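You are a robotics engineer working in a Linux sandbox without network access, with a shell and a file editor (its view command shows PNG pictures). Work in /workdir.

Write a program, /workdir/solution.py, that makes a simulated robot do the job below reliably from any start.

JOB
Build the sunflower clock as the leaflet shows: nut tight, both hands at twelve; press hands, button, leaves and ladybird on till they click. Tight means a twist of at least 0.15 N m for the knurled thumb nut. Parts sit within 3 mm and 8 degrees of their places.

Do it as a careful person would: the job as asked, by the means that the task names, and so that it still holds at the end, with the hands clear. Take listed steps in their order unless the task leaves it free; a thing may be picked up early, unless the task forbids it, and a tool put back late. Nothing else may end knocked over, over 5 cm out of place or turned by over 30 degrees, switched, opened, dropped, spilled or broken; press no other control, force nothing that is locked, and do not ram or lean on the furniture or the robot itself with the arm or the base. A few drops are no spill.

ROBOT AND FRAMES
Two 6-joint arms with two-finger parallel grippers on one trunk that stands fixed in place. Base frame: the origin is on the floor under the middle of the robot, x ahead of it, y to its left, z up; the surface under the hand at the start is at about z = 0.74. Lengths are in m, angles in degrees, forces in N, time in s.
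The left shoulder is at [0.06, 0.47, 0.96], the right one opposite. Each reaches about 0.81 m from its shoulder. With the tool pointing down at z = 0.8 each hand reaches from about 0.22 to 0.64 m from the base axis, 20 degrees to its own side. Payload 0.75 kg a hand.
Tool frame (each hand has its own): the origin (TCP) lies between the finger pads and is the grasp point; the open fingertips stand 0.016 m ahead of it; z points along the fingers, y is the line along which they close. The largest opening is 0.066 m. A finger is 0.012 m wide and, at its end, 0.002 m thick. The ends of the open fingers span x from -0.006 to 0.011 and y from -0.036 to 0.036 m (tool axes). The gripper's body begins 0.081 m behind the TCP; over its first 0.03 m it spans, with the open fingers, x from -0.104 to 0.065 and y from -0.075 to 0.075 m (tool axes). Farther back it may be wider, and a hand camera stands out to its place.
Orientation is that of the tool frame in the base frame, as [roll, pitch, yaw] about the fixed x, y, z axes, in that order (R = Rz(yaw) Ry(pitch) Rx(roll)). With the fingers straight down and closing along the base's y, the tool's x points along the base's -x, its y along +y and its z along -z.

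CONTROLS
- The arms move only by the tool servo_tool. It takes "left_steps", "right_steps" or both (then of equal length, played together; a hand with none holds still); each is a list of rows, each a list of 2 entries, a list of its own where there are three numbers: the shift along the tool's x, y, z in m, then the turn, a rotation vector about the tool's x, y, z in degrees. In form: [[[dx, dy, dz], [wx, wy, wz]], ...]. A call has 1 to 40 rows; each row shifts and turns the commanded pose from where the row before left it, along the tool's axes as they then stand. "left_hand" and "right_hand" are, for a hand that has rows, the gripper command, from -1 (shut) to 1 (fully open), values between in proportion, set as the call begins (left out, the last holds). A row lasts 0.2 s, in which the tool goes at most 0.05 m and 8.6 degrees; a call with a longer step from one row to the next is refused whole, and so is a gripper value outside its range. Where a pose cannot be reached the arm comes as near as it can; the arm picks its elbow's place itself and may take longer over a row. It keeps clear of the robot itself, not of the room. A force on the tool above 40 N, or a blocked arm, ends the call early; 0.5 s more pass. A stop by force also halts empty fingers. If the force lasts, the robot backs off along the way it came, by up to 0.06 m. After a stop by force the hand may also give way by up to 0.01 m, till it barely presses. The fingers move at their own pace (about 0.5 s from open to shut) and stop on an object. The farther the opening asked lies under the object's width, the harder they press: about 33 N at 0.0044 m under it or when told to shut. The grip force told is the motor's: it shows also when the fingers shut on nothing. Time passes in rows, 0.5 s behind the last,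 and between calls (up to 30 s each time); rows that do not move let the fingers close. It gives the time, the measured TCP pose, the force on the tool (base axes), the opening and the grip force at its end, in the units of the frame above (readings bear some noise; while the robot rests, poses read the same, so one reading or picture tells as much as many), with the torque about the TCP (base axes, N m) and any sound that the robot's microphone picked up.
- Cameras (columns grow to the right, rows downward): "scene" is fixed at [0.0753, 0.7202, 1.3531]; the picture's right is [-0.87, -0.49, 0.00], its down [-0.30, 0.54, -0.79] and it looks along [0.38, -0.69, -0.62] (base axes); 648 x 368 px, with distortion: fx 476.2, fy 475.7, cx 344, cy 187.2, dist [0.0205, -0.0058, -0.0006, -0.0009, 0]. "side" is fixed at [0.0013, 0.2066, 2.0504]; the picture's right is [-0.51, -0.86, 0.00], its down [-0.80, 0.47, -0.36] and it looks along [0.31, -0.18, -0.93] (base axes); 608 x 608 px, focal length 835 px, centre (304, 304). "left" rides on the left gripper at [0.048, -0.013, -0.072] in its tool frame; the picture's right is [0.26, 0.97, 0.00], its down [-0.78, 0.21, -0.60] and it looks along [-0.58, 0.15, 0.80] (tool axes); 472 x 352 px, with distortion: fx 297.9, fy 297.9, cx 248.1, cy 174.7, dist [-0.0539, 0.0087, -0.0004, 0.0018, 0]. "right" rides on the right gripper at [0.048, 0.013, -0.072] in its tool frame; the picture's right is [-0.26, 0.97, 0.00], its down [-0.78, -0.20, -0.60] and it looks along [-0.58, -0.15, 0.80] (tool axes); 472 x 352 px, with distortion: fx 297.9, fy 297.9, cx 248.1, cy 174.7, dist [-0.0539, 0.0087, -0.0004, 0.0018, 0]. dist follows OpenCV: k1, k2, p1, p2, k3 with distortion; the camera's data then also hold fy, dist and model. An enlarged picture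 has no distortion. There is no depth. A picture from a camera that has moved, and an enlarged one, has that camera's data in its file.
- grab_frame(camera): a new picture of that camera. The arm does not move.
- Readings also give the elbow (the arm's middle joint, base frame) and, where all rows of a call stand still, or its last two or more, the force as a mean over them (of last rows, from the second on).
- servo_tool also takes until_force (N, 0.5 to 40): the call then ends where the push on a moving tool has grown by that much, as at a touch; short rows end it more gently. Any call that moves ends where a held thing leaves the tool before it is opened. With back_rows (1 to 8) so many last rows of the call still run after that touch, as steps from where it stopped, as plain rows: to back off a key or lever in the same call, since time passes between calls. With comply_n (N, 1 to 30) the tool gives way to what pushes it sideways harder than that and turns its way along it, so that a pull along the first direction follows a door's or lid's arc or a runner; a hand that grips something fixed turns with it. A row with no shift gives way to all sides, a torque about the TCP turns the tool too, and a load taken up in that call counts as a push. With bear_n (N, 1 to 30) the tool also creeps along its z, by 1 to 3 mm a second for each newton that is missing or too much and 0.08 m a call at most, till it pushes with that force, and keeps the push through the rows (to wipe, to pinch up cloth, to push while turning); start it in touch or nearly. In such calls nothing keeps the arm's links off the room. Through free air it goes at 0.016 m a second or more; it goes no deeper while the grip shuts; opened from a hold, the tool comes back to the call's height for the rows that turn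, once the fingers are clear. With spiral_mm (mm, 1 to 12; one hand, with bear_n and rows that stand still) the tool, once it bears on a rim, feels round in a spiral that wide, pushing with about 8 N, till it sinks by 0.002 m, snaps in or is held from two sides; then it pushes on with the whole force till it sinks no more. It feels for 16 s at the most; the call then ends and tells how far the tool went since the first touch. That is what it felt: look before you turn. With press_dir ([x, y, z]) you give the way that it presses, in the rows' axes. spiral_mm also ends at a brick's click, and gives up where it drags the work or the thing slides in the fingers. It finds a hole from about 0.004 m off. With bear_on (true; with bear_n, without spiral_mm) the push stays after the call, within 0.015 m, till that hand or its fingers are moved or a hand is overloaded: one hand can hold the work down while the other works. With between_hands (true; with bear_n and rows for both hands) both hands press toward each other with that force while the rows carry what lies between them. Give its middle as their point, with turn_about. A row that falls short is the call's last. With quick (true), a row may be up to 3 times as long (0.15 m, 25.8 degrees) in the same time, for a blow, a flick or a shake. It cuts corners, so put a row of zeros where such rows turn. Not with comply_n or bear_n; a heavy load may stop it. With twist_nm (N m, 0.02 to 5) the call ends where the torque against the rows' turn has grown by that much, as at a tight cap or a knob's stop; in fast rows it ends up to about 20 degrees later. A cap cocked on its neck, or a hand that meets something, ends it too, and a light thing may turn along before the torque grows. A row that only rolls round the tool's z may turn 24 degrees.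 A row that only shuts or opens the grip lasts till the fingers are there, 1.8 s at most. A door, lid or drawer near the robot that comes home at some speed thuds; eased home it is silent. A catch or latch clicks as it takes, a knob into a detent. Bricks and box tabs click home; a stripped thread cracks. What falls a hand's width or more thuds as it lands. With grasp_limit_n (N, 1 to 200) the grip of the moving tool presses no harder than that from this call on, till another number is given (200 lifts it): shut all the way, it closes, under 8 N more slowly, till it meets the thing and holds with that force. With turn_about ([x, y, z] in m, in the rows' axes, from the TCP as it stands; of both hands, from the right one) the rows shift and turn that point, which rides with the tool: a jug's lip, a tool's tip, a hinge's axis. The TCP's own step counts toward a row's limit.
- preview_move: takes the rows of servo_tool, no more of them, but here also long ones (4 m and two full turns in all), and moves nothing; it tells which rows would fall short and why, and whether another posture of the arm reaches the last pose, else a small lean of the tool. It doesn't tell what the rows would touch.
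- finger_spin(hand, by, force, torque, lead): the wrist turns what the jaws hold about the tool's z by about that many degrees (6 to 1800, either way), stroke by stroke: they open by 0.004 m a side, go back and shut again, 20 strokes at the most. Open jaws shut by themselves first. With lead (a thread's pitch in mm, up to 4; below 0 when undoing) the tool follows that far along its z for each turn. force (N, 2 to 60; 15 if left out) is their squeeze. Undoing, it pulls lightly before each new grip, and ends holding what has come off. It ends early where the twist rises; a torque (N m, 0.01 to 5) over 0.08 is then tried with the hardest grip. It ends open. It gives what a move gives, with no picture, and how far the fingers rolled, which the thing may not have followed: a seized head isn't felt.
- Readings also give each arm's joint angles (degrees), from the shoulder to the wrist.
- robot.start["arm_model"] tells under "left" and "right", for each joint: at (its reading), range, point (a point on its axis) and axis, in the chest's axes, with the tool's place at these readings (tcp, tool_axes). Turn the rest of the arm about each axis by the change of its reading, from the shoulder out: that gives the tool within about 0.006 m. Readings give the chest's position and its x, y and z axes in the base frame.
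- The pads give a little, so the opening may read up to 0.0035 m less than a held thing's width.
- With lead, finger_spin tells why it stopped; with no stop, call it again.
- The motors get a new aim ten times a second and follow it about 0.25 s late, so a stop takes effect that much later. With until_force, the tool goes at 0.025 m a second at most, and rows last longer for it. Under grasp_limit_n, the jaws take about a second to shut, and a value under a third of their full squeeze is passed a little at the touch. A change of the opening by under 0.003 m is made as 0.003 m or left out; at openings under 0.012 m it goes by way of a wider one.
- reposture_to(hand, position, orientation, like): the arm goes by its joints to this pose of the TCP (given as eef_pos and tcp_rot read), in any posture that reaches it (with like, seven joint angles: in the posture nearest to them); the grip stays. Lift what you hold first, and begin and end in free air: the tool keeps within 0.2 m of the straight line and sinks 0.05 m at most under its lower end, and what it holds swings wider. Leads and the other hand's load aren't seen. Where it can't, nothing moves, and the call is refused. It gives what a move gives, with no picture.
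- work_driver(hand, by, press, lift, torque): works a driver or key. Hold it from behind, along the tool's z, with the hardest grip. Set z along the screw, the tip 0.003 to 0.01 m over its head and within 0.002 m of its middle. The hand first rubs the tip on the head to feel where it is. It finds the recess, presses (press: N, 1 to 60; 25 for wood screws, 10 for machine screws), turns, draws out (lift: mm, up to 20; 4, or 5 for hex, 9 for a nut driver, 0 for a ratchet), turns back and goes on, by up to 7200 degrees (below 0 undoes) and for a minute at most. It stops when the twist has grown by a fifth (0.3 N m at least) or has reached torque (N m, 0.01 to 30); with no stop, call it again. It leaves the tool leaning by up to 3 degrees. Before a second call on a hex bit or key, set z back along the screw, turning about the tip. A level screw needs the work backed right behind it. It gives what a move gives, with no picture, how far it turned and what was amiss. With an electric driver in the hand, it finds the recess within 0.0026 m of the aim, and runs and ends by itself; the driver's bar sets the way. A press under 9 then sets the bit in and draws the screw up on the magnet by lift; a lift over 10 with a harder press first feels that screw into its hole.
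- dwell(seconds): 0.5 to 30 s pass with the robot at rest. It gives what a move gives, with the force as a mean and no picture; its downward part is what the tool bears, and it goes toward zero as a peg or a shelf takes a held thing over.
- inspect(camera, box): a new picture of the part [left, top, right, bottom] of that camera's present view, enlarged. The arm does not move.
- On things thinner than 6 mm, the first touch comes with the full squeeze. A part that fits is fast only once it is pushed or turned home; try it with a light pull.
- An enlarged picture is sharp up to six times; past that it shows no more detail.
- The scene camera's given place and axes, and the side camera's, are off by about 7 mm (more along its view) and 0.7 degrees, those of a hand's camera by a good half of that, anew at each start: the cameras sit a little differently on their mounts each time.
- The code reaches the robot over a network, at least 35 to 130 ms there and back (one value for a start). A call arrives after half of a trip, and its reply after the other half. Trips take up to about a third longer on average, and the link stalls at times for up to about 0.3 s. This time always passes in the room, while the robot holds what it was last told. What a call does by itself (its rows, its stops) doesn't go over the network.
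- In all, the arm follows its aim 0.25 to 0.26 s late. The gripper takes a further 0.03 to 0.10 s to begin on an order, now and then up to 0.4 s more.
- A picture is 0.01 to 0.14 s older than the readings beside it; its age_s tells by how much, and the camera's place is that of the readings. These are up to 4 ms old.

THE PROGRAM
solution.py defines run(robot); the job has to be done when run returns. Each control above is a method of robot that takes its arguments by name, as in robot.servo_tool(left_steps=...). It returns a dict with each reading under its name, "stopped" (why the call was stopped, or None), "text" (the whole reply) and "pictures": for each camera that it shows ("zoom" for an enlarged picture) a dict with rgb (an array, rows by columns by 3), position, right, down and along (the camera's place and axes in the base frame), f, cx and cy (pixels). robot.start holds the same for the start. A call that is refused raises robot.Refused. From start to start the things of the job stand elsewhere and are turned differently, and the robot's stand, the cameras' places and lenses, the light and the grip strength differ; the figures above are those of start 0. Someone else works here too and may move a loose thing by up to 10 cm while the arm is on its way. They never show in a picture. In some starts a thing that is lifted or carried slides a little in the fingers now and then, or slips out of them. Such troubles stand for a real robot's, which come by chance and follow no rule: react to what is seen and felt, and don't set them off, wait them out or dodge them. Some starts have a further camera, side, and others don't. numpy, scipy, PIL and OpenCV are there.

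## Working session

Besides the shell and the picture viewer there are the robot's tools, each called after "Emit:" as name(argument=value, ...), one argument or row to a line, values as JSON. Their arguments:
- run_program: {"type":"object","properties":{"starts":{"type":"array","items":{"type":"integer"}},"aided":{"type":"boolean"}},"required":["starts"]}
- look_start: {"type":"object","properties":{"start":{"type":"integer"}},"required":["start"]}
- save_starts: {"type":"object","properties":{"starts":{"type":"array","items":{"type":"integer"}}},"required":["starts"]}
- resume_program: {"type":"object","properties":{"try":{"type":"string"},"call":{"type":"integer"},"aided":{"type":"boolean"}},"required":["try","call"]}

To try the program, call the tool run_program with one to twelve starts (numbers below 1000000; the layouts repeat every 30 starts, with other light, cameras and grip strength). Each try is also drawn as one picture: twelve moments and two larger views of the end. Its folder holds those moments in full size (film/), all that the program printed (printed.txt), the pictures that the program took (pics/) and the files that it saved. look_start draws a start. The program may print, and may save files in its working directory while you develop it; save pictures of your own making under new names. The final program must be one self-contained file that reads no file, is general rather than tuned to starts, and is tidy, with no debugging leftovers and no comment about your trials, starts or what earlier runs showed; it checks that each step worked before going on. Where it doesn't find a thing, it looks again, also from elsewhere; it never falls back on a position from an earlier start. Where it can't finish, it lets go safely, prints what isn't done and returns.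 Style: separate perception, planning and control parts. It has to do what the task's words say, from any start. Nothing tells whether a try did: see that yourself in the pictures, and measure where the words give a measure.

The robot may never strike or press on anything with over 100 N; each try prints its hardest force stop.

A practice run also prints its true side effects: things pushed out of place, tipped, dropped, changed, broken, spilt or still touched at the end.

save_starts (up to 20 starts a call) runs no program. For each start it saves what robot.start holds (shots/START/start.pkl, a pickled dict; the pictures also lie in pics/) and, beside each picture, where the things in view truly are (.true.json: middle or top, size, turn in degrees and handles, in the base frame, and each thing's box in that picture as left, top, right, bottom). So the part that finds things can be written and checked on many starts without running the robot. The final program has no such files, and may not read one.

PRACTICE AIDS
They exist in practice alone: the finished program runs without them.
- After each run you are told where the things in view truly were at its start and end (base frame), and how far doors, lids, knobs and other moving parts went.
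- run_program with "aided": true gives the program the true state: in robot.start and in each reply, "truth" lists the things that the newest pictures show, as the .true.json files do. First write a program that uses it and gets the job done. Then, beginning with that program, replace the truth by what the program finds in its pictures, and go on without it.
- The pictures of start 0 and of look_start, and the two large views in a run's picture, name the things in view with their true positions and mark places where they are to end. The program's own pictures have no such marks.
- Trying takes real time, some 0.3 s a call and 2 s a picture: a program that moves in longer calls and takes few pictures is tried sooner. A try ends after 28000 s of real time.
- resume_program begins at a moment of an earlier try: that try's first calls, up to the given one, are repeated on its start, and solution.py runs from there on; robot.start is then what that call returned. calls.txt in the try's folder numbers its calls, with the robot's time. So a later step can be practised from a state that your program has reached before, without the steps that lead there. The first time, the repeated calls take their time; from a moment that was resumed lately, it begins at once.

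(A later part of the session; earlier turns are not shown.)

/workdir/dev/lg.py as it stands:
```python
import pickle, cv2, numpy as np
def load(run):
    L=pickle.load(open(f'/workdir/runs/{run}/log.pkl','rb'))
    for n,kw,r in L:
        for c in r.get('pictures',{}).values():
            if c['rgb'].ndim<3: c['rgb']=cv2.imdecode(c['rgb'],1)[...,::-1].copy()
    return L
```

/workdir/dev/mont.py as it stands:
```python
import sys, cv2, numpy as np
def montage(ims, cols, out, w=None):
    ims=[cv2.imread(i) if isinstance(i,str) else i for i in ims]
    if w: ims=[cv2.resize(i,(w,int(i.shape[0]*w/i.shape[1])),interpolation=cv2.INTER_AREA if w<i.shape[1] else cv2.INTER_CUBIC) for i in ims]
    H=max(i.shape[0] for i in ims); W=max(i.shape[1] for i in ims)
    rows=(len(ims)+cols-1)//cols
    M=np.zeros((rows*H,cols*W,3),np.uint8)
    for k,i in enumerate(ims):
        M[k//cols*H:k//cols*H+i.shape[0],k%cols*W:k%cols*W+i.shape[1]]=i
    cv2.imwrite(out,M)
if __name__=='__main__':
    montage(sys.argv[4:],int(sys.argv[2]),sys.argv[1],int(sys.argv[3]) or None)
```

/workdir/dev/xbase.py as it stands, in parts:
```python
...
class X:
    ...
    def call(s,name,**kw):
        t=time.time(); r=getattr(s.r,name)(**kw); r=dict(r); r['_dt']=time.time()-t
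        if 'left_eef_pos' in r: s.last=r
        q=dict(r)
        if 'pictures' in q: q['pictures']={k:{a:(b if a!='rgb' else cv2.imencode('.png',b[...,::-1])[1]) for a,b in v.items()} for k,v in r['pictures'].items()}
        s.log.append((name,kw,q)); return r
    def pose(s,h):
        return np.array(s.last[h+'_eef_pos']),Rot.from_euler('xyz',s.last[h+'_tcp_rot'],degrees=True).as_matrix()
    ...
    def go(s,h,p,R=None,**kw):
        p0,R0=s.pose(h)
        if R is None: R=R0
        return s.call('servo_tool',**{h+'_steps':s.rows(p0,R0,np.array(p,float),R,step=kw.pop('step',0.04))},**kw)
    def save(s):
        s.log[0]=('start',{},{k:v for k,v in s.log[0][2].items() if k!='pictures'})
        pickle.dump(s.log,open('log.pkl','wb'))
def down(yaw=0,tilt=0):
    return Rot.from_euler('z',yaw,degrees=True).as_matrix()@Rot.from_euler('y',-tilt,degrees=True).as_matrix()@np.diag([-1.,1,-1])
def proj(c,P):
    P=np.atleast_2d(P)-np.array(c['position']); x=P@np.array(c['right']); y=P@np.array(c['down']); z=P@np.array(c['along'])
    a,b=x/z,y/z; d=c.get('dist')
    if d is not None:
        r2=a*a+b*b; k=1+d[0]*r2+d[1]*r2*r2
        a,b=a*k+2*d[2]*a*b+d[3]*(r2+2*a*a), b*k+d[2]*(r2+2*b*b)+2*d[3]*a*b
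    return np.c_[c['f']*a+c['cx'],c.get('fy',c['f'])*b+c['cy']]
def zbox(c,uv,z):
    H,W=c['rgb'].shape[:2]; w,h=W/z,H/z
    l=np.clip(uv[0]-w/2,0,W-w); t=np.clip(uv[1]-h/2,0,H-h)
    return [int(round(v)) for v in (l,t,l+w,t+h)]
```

View /workdir/tmp/m1.png

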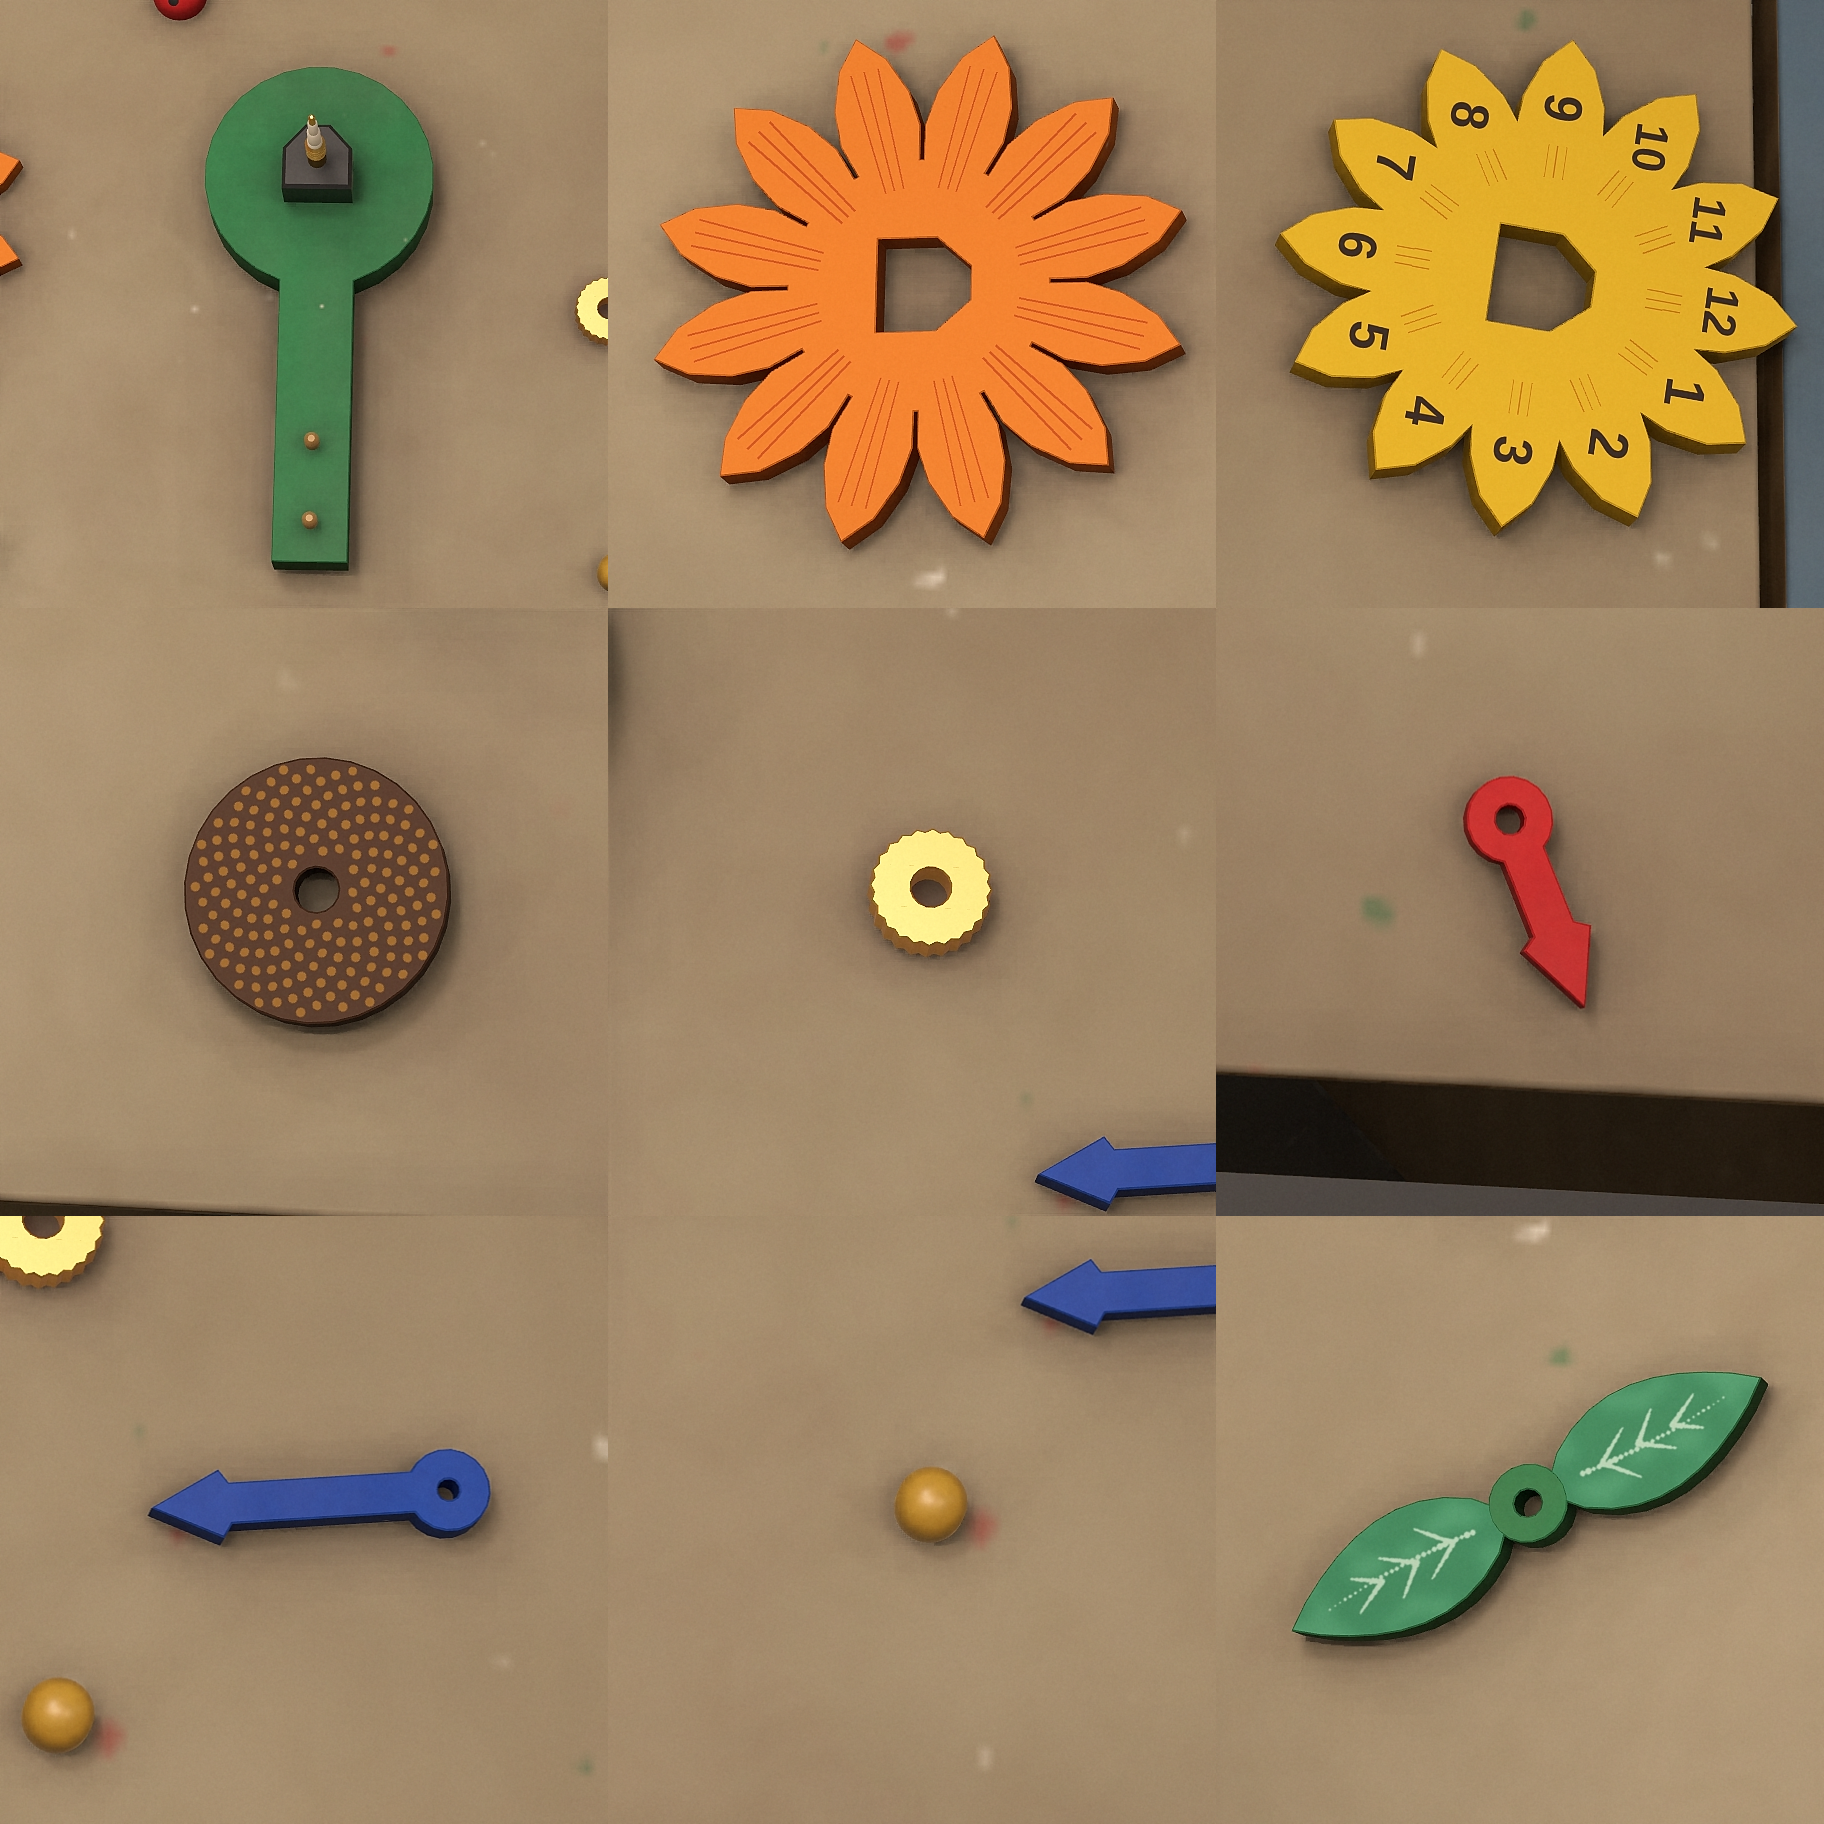

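```bash
cd /workdir
python3 - <<'E'
import sys; sys.path.insert(0,'dev')
from lg import *; from mont import montage; from xbase import proj
L=load('006_start10')
T={t['name']:t for n,kw,r in L for t in r.get('truth',[])}
tops={'clock stalk':0.02,'large petal ring':0.0105,'numbered petal ring':0.0105,'seed disc':0.0115,'knurled thumb nut':0.0095,'short hour hand':0.009,'long minute hand':0.009,'leaf pair':0.011}
ims=[]
for n,kw,r in L:
    if n=='inspect' and kw['camera']=='side' and kw['_name'] in tops:
        t=T[kw['_name']]; c=r['pictures']['zoom']; a=np.radians(t['yaw']); R=np.array([[np.cos(a),-np.sin(a)],[np.sin(a),np.cos(a)]])
        half=max(t['size'][:2])/2+0.015; N=900; g=np.linspace(-half,half,N); gx,gy=np.meshgrid(g,-g)
        P=np.c_[np.c_[gx.ravel(),gy.ravel()]@R.T+t['centre'][:2],np.full(N*N,0.74+tops[t['name']])]
        uv=proj(c,P).reshape(N,N,2).astype(np.float32)
        im=cv2.remap(c['rgb'][...,::-1],uv[...,0],uv[...,1],cv2.INTER_CUBIC)
        cv2.putText(im,f"{t['name']} {2*half/N*1000:.4f} mm/px",(10,30),0,0.8,(255,255,255),2)
        ims.append(im)
montage([ims[i] for i in (0,1,2,7)],2,'tmp/m1.png')
montage([ims[i] for i in (3,4,5,6)],2,'tmp/m2.png')
E
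```

```text
(no output)
```

View /workdir/tmp/m1.png

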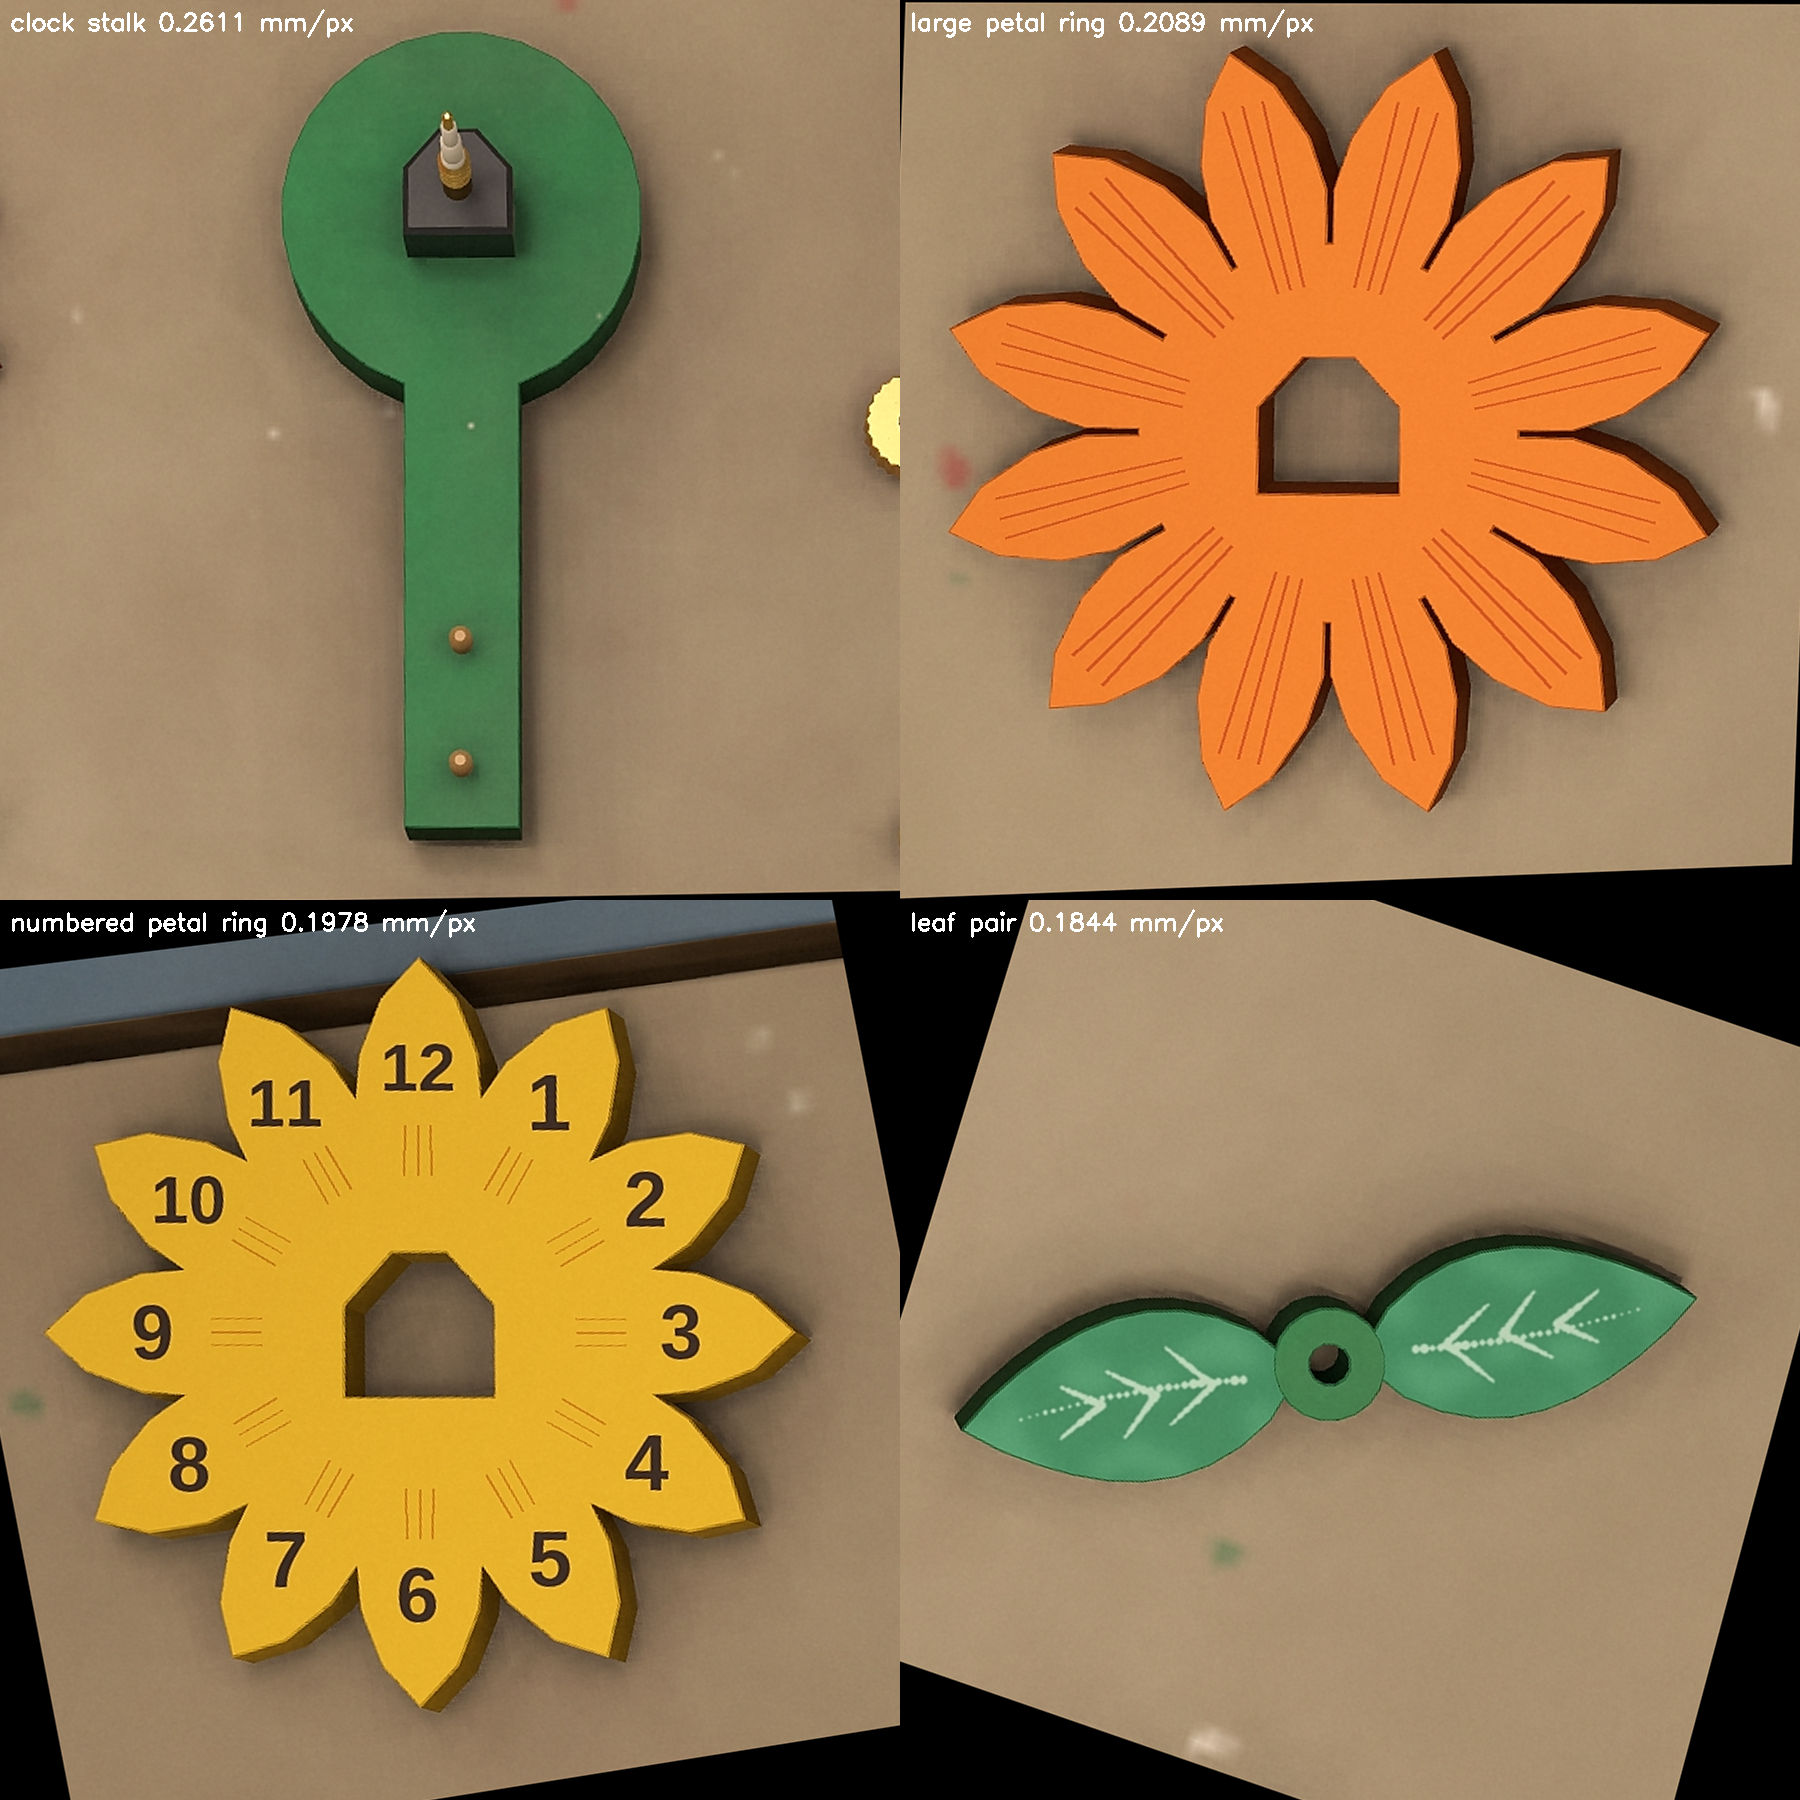

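View /workdir/tmp/m2.png

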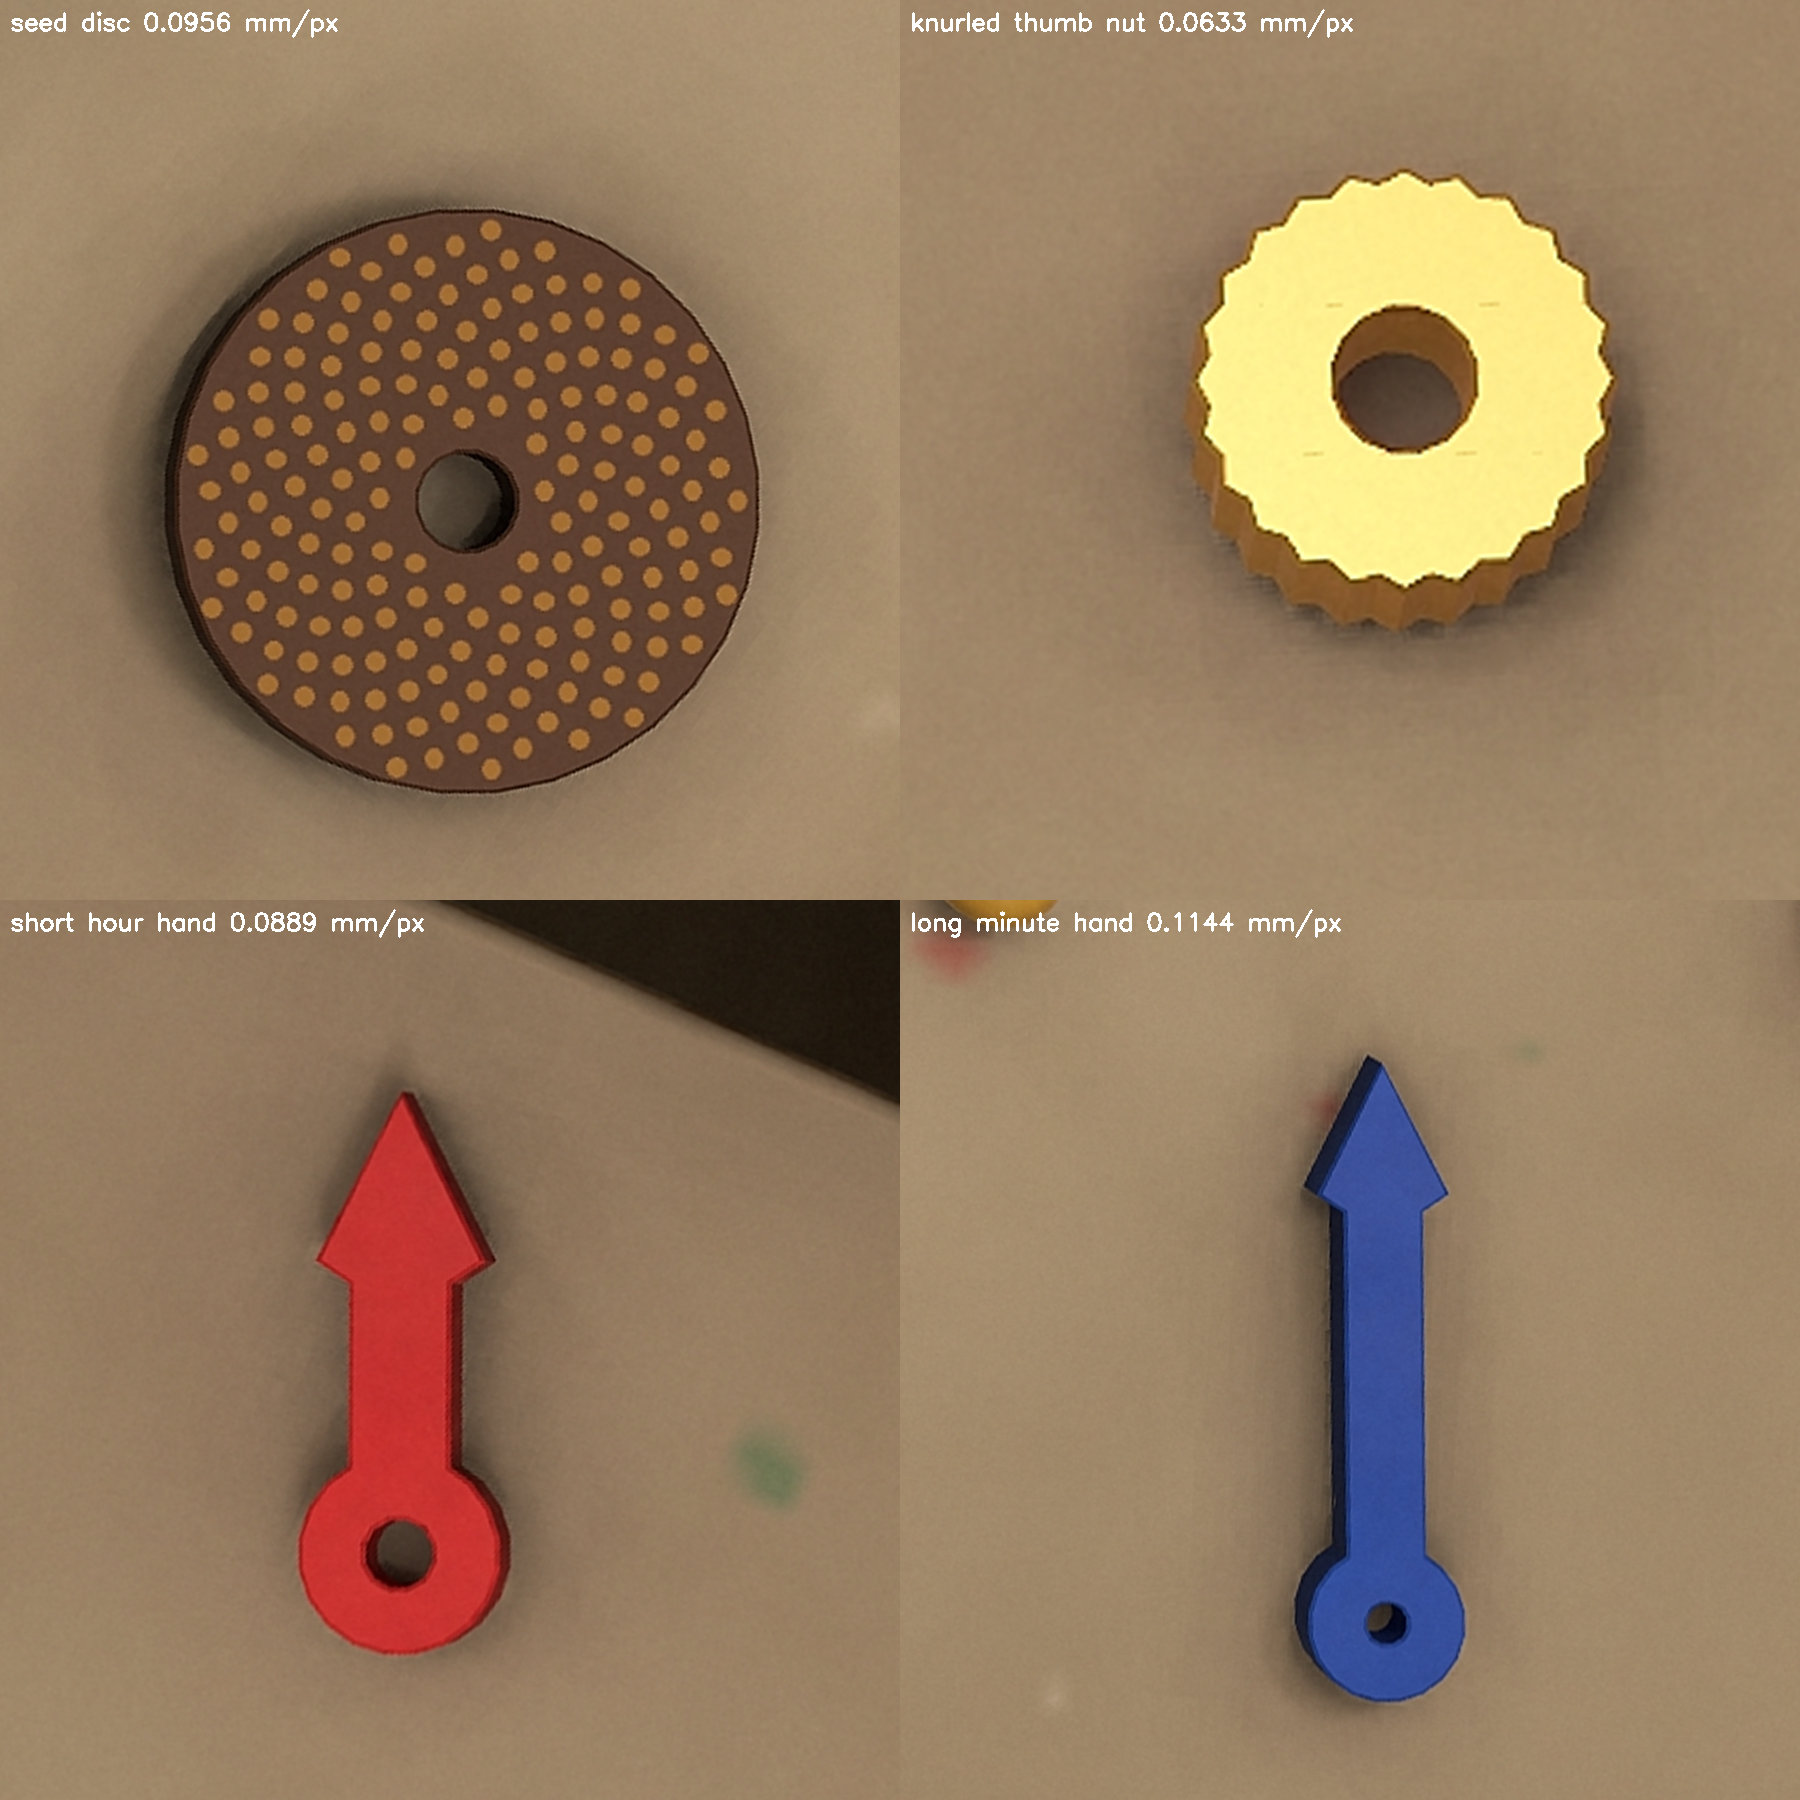

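```bash
cd /workdir; cat > dev/e3.py <<'E'
def run(robot):
    x=X(robot)
    T={t['name']:t for t in robot.start['truth']}
    def shot(h,pts=(),z=3):
        x.call('dwell',seconds=0.5)
        c=x.call('grab_frame',camera=h)['pictures'][h]
        for p in pts: x.call('inspect',camera=h,box=zbox(c,proj(c,p)[0],z))
    x.go('right',[0.30,-0.30,1.0],down(30))
    head=np.array([0.393,0.062,0.8])
    # low view of the shaft from the left shoulder's side
    u=np.array([np.cos(np.radians(-50)),np.sin(np.radians(-50)),0])
    x.go('left',head-u*0.05+[0,0,0.1],down(-50,30))
    x.go('left',head-u*0.045+[0,0,0.025],down(-50,30))
    shot('left',[head+[0,0,0.025],head+[0,0,0.005],head+[0,0,-0.015]],2)
    x.go('left',[0.26,0.10,0.88],down(-90,25))
    x.go('left',[0.265,0.105,0.795],down(-90,25))
    shot('left',[[0.28,0.068,0.767],[0.248,0.07,0.767]],3)
    x.go('left',[0.26,0.22,0.88],down(-90,20))
    x.go('left',[0.263,0.215,0.78],down(-90,20))
    shot('left',[T['foam ladybird']['centre']],3)
    x.go('left',[0.26,0.22,0.9],down(-90,20))
    x.go('right',[0.248,-0.09,0.9],down(90,20))
    x.go('right',[0.248,-0.09,0.78],down(90,20))
    shot('right',[T['centre button']['centre']],3)
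    x.go('right',[0.248,-0.09,0.9],down(90,20))
    # look at each other's fingers
    x.go('right',[0.25,-0.07,0.95],down(90,50))
    for yaw in (0,-90,-45):
        x.go('left',[0.25,0.06,0.93],down(yaw))
        for g in (1,-0.5):
            x.call('servo_tool',left_steps=[[[0,0,0],[0,0,0]]],left_hand=g)
            shot('right',[x.pose('left')[0]+[0,0,0.02]],1.6)
    x.save()
E
cat dev/xbase.py dev/e3.py > solution.py
```

```text
(no output)
```

Emit:
run_program(
  starts=[0],
)

```text
start 0: the program crashed; ended at 0 s after 0 calls; force stops 0; side effects: none; picture: runs/007_start0/film.png
truly, at the start (base frame, m): clock stalk middle [0.336, 0.065, 0.787], turned -93.0 degrees; large petal ring middle [0.523, 0.279, 0.745], turned -100.0 degrees; numbered petal ring middle [0.485, -0.177, 0.745], turned 172.0 degrees; seed disc middle [0.336, 0.168, 0.746], turned -102.0 degrees; knurled thumb nut middle [0.376, -0.042, 0.745], turned 170.0 degrees; short hour hand middle [0.286, -0.139, 0.745], turned 30.0 degrees; long minute hand middle [0.371, -0.207, 0.745], turned -9.0 degrees; centre button middle [0.248, -0.061, 0.747], turned 34.0 degrees; leaf pair middle [0.318, 0.29, 0.746], turned -66.0 degrees; foam ladybird middle [0.263, 0.183, 0.749], turned -142.0 degrees; spire middle [0.282, 0.435, 0.758], turned -90.0 degrees
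truly, at the end (base frame, m): clock stalk middle [0.336, 0.065, 0.787], turned -93.0 degrees; large petal ring middle [0.523, 0.279, 0.745], turned -100.0 degrees; numbered petal ring middle [0.485, -0.177, 0.745], turned 172.0 degrees; seed disc middle [0.336, 0.168, 0.746], turned -102.0 degrees; knurled thumb nut middle [0.376, -0.042, 0.745], turned 170.0 degrees; short hour hand middle [0.286, -0.139, 0.745], turned 30.0 degrees; long minute hand middle [0.371, -0.207, 0.745], turned -9.0 degrees; centre button middle [0.248, -0.061, 0.747], turned 34.0 degrees; leaf pair middle [0.318, 0.29, 0.746], turned -66.0 degrees; foam ladybird middle [0.263, 0.183, 0.749], turned -142.0 degrees; spire middle [0.282, 0.435, 0.758], turned -90.0 degrees
Traceback (most recent call last):
  File "solution.py", line 44, in run
    T={t['name']:t for t in robot.start['truth']}
                            ~~~~~~~~~~~^^^^^^^^^
KeyError: 'truth'
```

Emit:
run_program(
  starts=[0],
  aided=true,
)

```text
start 0: the program ran to its end; ended at 47 s after 54 calls; force stops 0; side effects: none; picture: runs/008_start0/film.png
truly, at the start (base frame, m): clock stalk middle [0.336, 0.065, 0.787], turned -93.0 degrees; large petal ring middle [0.523, 0.279, 0.745], turned -100.0 degrees; numbered petal ring middle [0.485, -0.177, 0.745], turned 172.0 degrees; seed disc middle [0.336, 0.168, 0.746], turned -102.0 degrees; knurled thumb nut middle [0.376, -0.042, 0.745], turned 170.0 degrees; short hour hand middle [0.286, -0.139, 0.745], turned 30.0 degrees; long minute hand middle [0.371, -0.207, 0.745], turned -9.0 degrees; centre button middle [0.248, -0.061, 0.747], turned 34.0 degrees; leaf pair middle [0.318, 0.29, 0.746], turned -66.0 degrees; foam ladybird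 middle [0.263, 0.183, 0.749], turned -142.0 degrees; spire middle [0.282, 0.435, 0.758], turned -90.0 degrees
truly, at the end (base frame, m): clock stalk middle [0.336, 0.065, 0.787], turned -93.0 degrees; large petal ring middle [0.523, 0.279, 0.745], turned -100.0 degrees; numbered petal ring middle [0.485, -0.177, 0.745], turned 172.0 degrees; seed disc middle [0.336, 0.168, 0.746], turned -102.0 degrees; knurled thumb nut middle [0.376, -0.042, 0.745], turned 170.0 degrees; short hour hand middle [0.286, -0.139, 0.745], turned 30.0 degrees; long minute hand middle [0.371, -0.207, 0.745], turned -9.0 degrees; centre button middle [0.248, -0.061, 0.747], turned 34.0 degrees; leaf pair middle [0.318, 0.29, 0.746], turned -66.0 degrees; foam ladybird middle [0.263, 0.183, 0.749], turned -142.0 degrees; spire middle [0.282, 0.435, 0.758], turned -90.0 degrees
```

```bash
cd /workdir; python3 - <<'E'
import sys; sys.path.insert(0,'dev')
from lg import *; from mont import montage
L=load('008_start0')
ims=[c['rgb'][...,::-1] for n,kw,r in L[1:] for c in r.get('pictures',{}).values()]
print(len(ims))
montage(ims[:11],4,'tmp/m1.png')
g=lambda i:(255*(i/255.)**0.5).astype(np.uint8)
montage([g(i) for i in ims[11:]],4,'tmp/m2.png')
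for n,kw,r in L:
    if n=='servo_tool': print([ (h,r[h+'_eef_pos'],r[h+'_tcp_rot']) for h in ('left','right') if h+'_steps' in kw],r['stopped'])
E
```

```text
23
[('right', [0.3023, -0.2991, 0.997], [179.7, -0.2, -150.3])] None
[('left', [0.3619, 0.0992, 0.9064], [179.9, 30.4, 130.0])] None
[('left', [0.3652, 0.0949, 0.825], [-179.8, 30.1, 130.0])] None
[('left', [0.261, 0.1004, 0.8708], [179.8, 24.3, 90.2])] None
[('left', [0.2611, 0.1011, 0.8057], [179.6, 25.6, 89.0])] None
[('left', [0.2622, 0.2204, 0.8752], [-179.5, 19.8, 90.3])] None
[('left', [0.2645, 0.216, 0.7863], [179.4, 20.1, 89.4])] None
[('left', [0.256, 0.224, 0.8881], [-178.8, 19.0, 90.6])] None
[('right', [0.2473, -0.0946, 0.9046], [-179.4, 19.6, -89.8])] None
[('right', [0.2511, -0.0836, 0.7835], [-179.7, 20.7, -89.8])] None
[('right', [0.2443, -0.0942, 0.8863], [179.1, 18.8, -90.4])] None
[('right', [0.25, -0.0665, 0.9576], [-178.8, 50.1, -88.3])] None
[('left', [0.251, 0.0627, 0.9343], [-179.9, 0.7, 179.8])] None
[('left', [0.2509, 0.0619, 0.9343], [-179.8, 0.6, 179.9])] None
[('left', [0.251, 0.0616, 0.9346], [-179.8, 0.6, -179.7])] None
[('left', [0.2499, 0.0606, 0.9325], [180.0, 0.0, 90.4])] None
[('left', [0.2494, 0.0602, 0.9322], [-179.8, 0.1, 89.8])] None
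[('left', [0.2497, 0.0599, 0.9319], [-179.8, 0.1, 89.8])] None
[('left', [0.2506, 0.0593, 0.93], [179.9, -0.1, 134.8])] None
[('left', [0.2507, 0.0593, 0.9295], [179.9, -0.1, 135.2])] None
[('left', [0.2505, 0.0593, 0.9292], [179.9, -0.1, 135.2])] None
```

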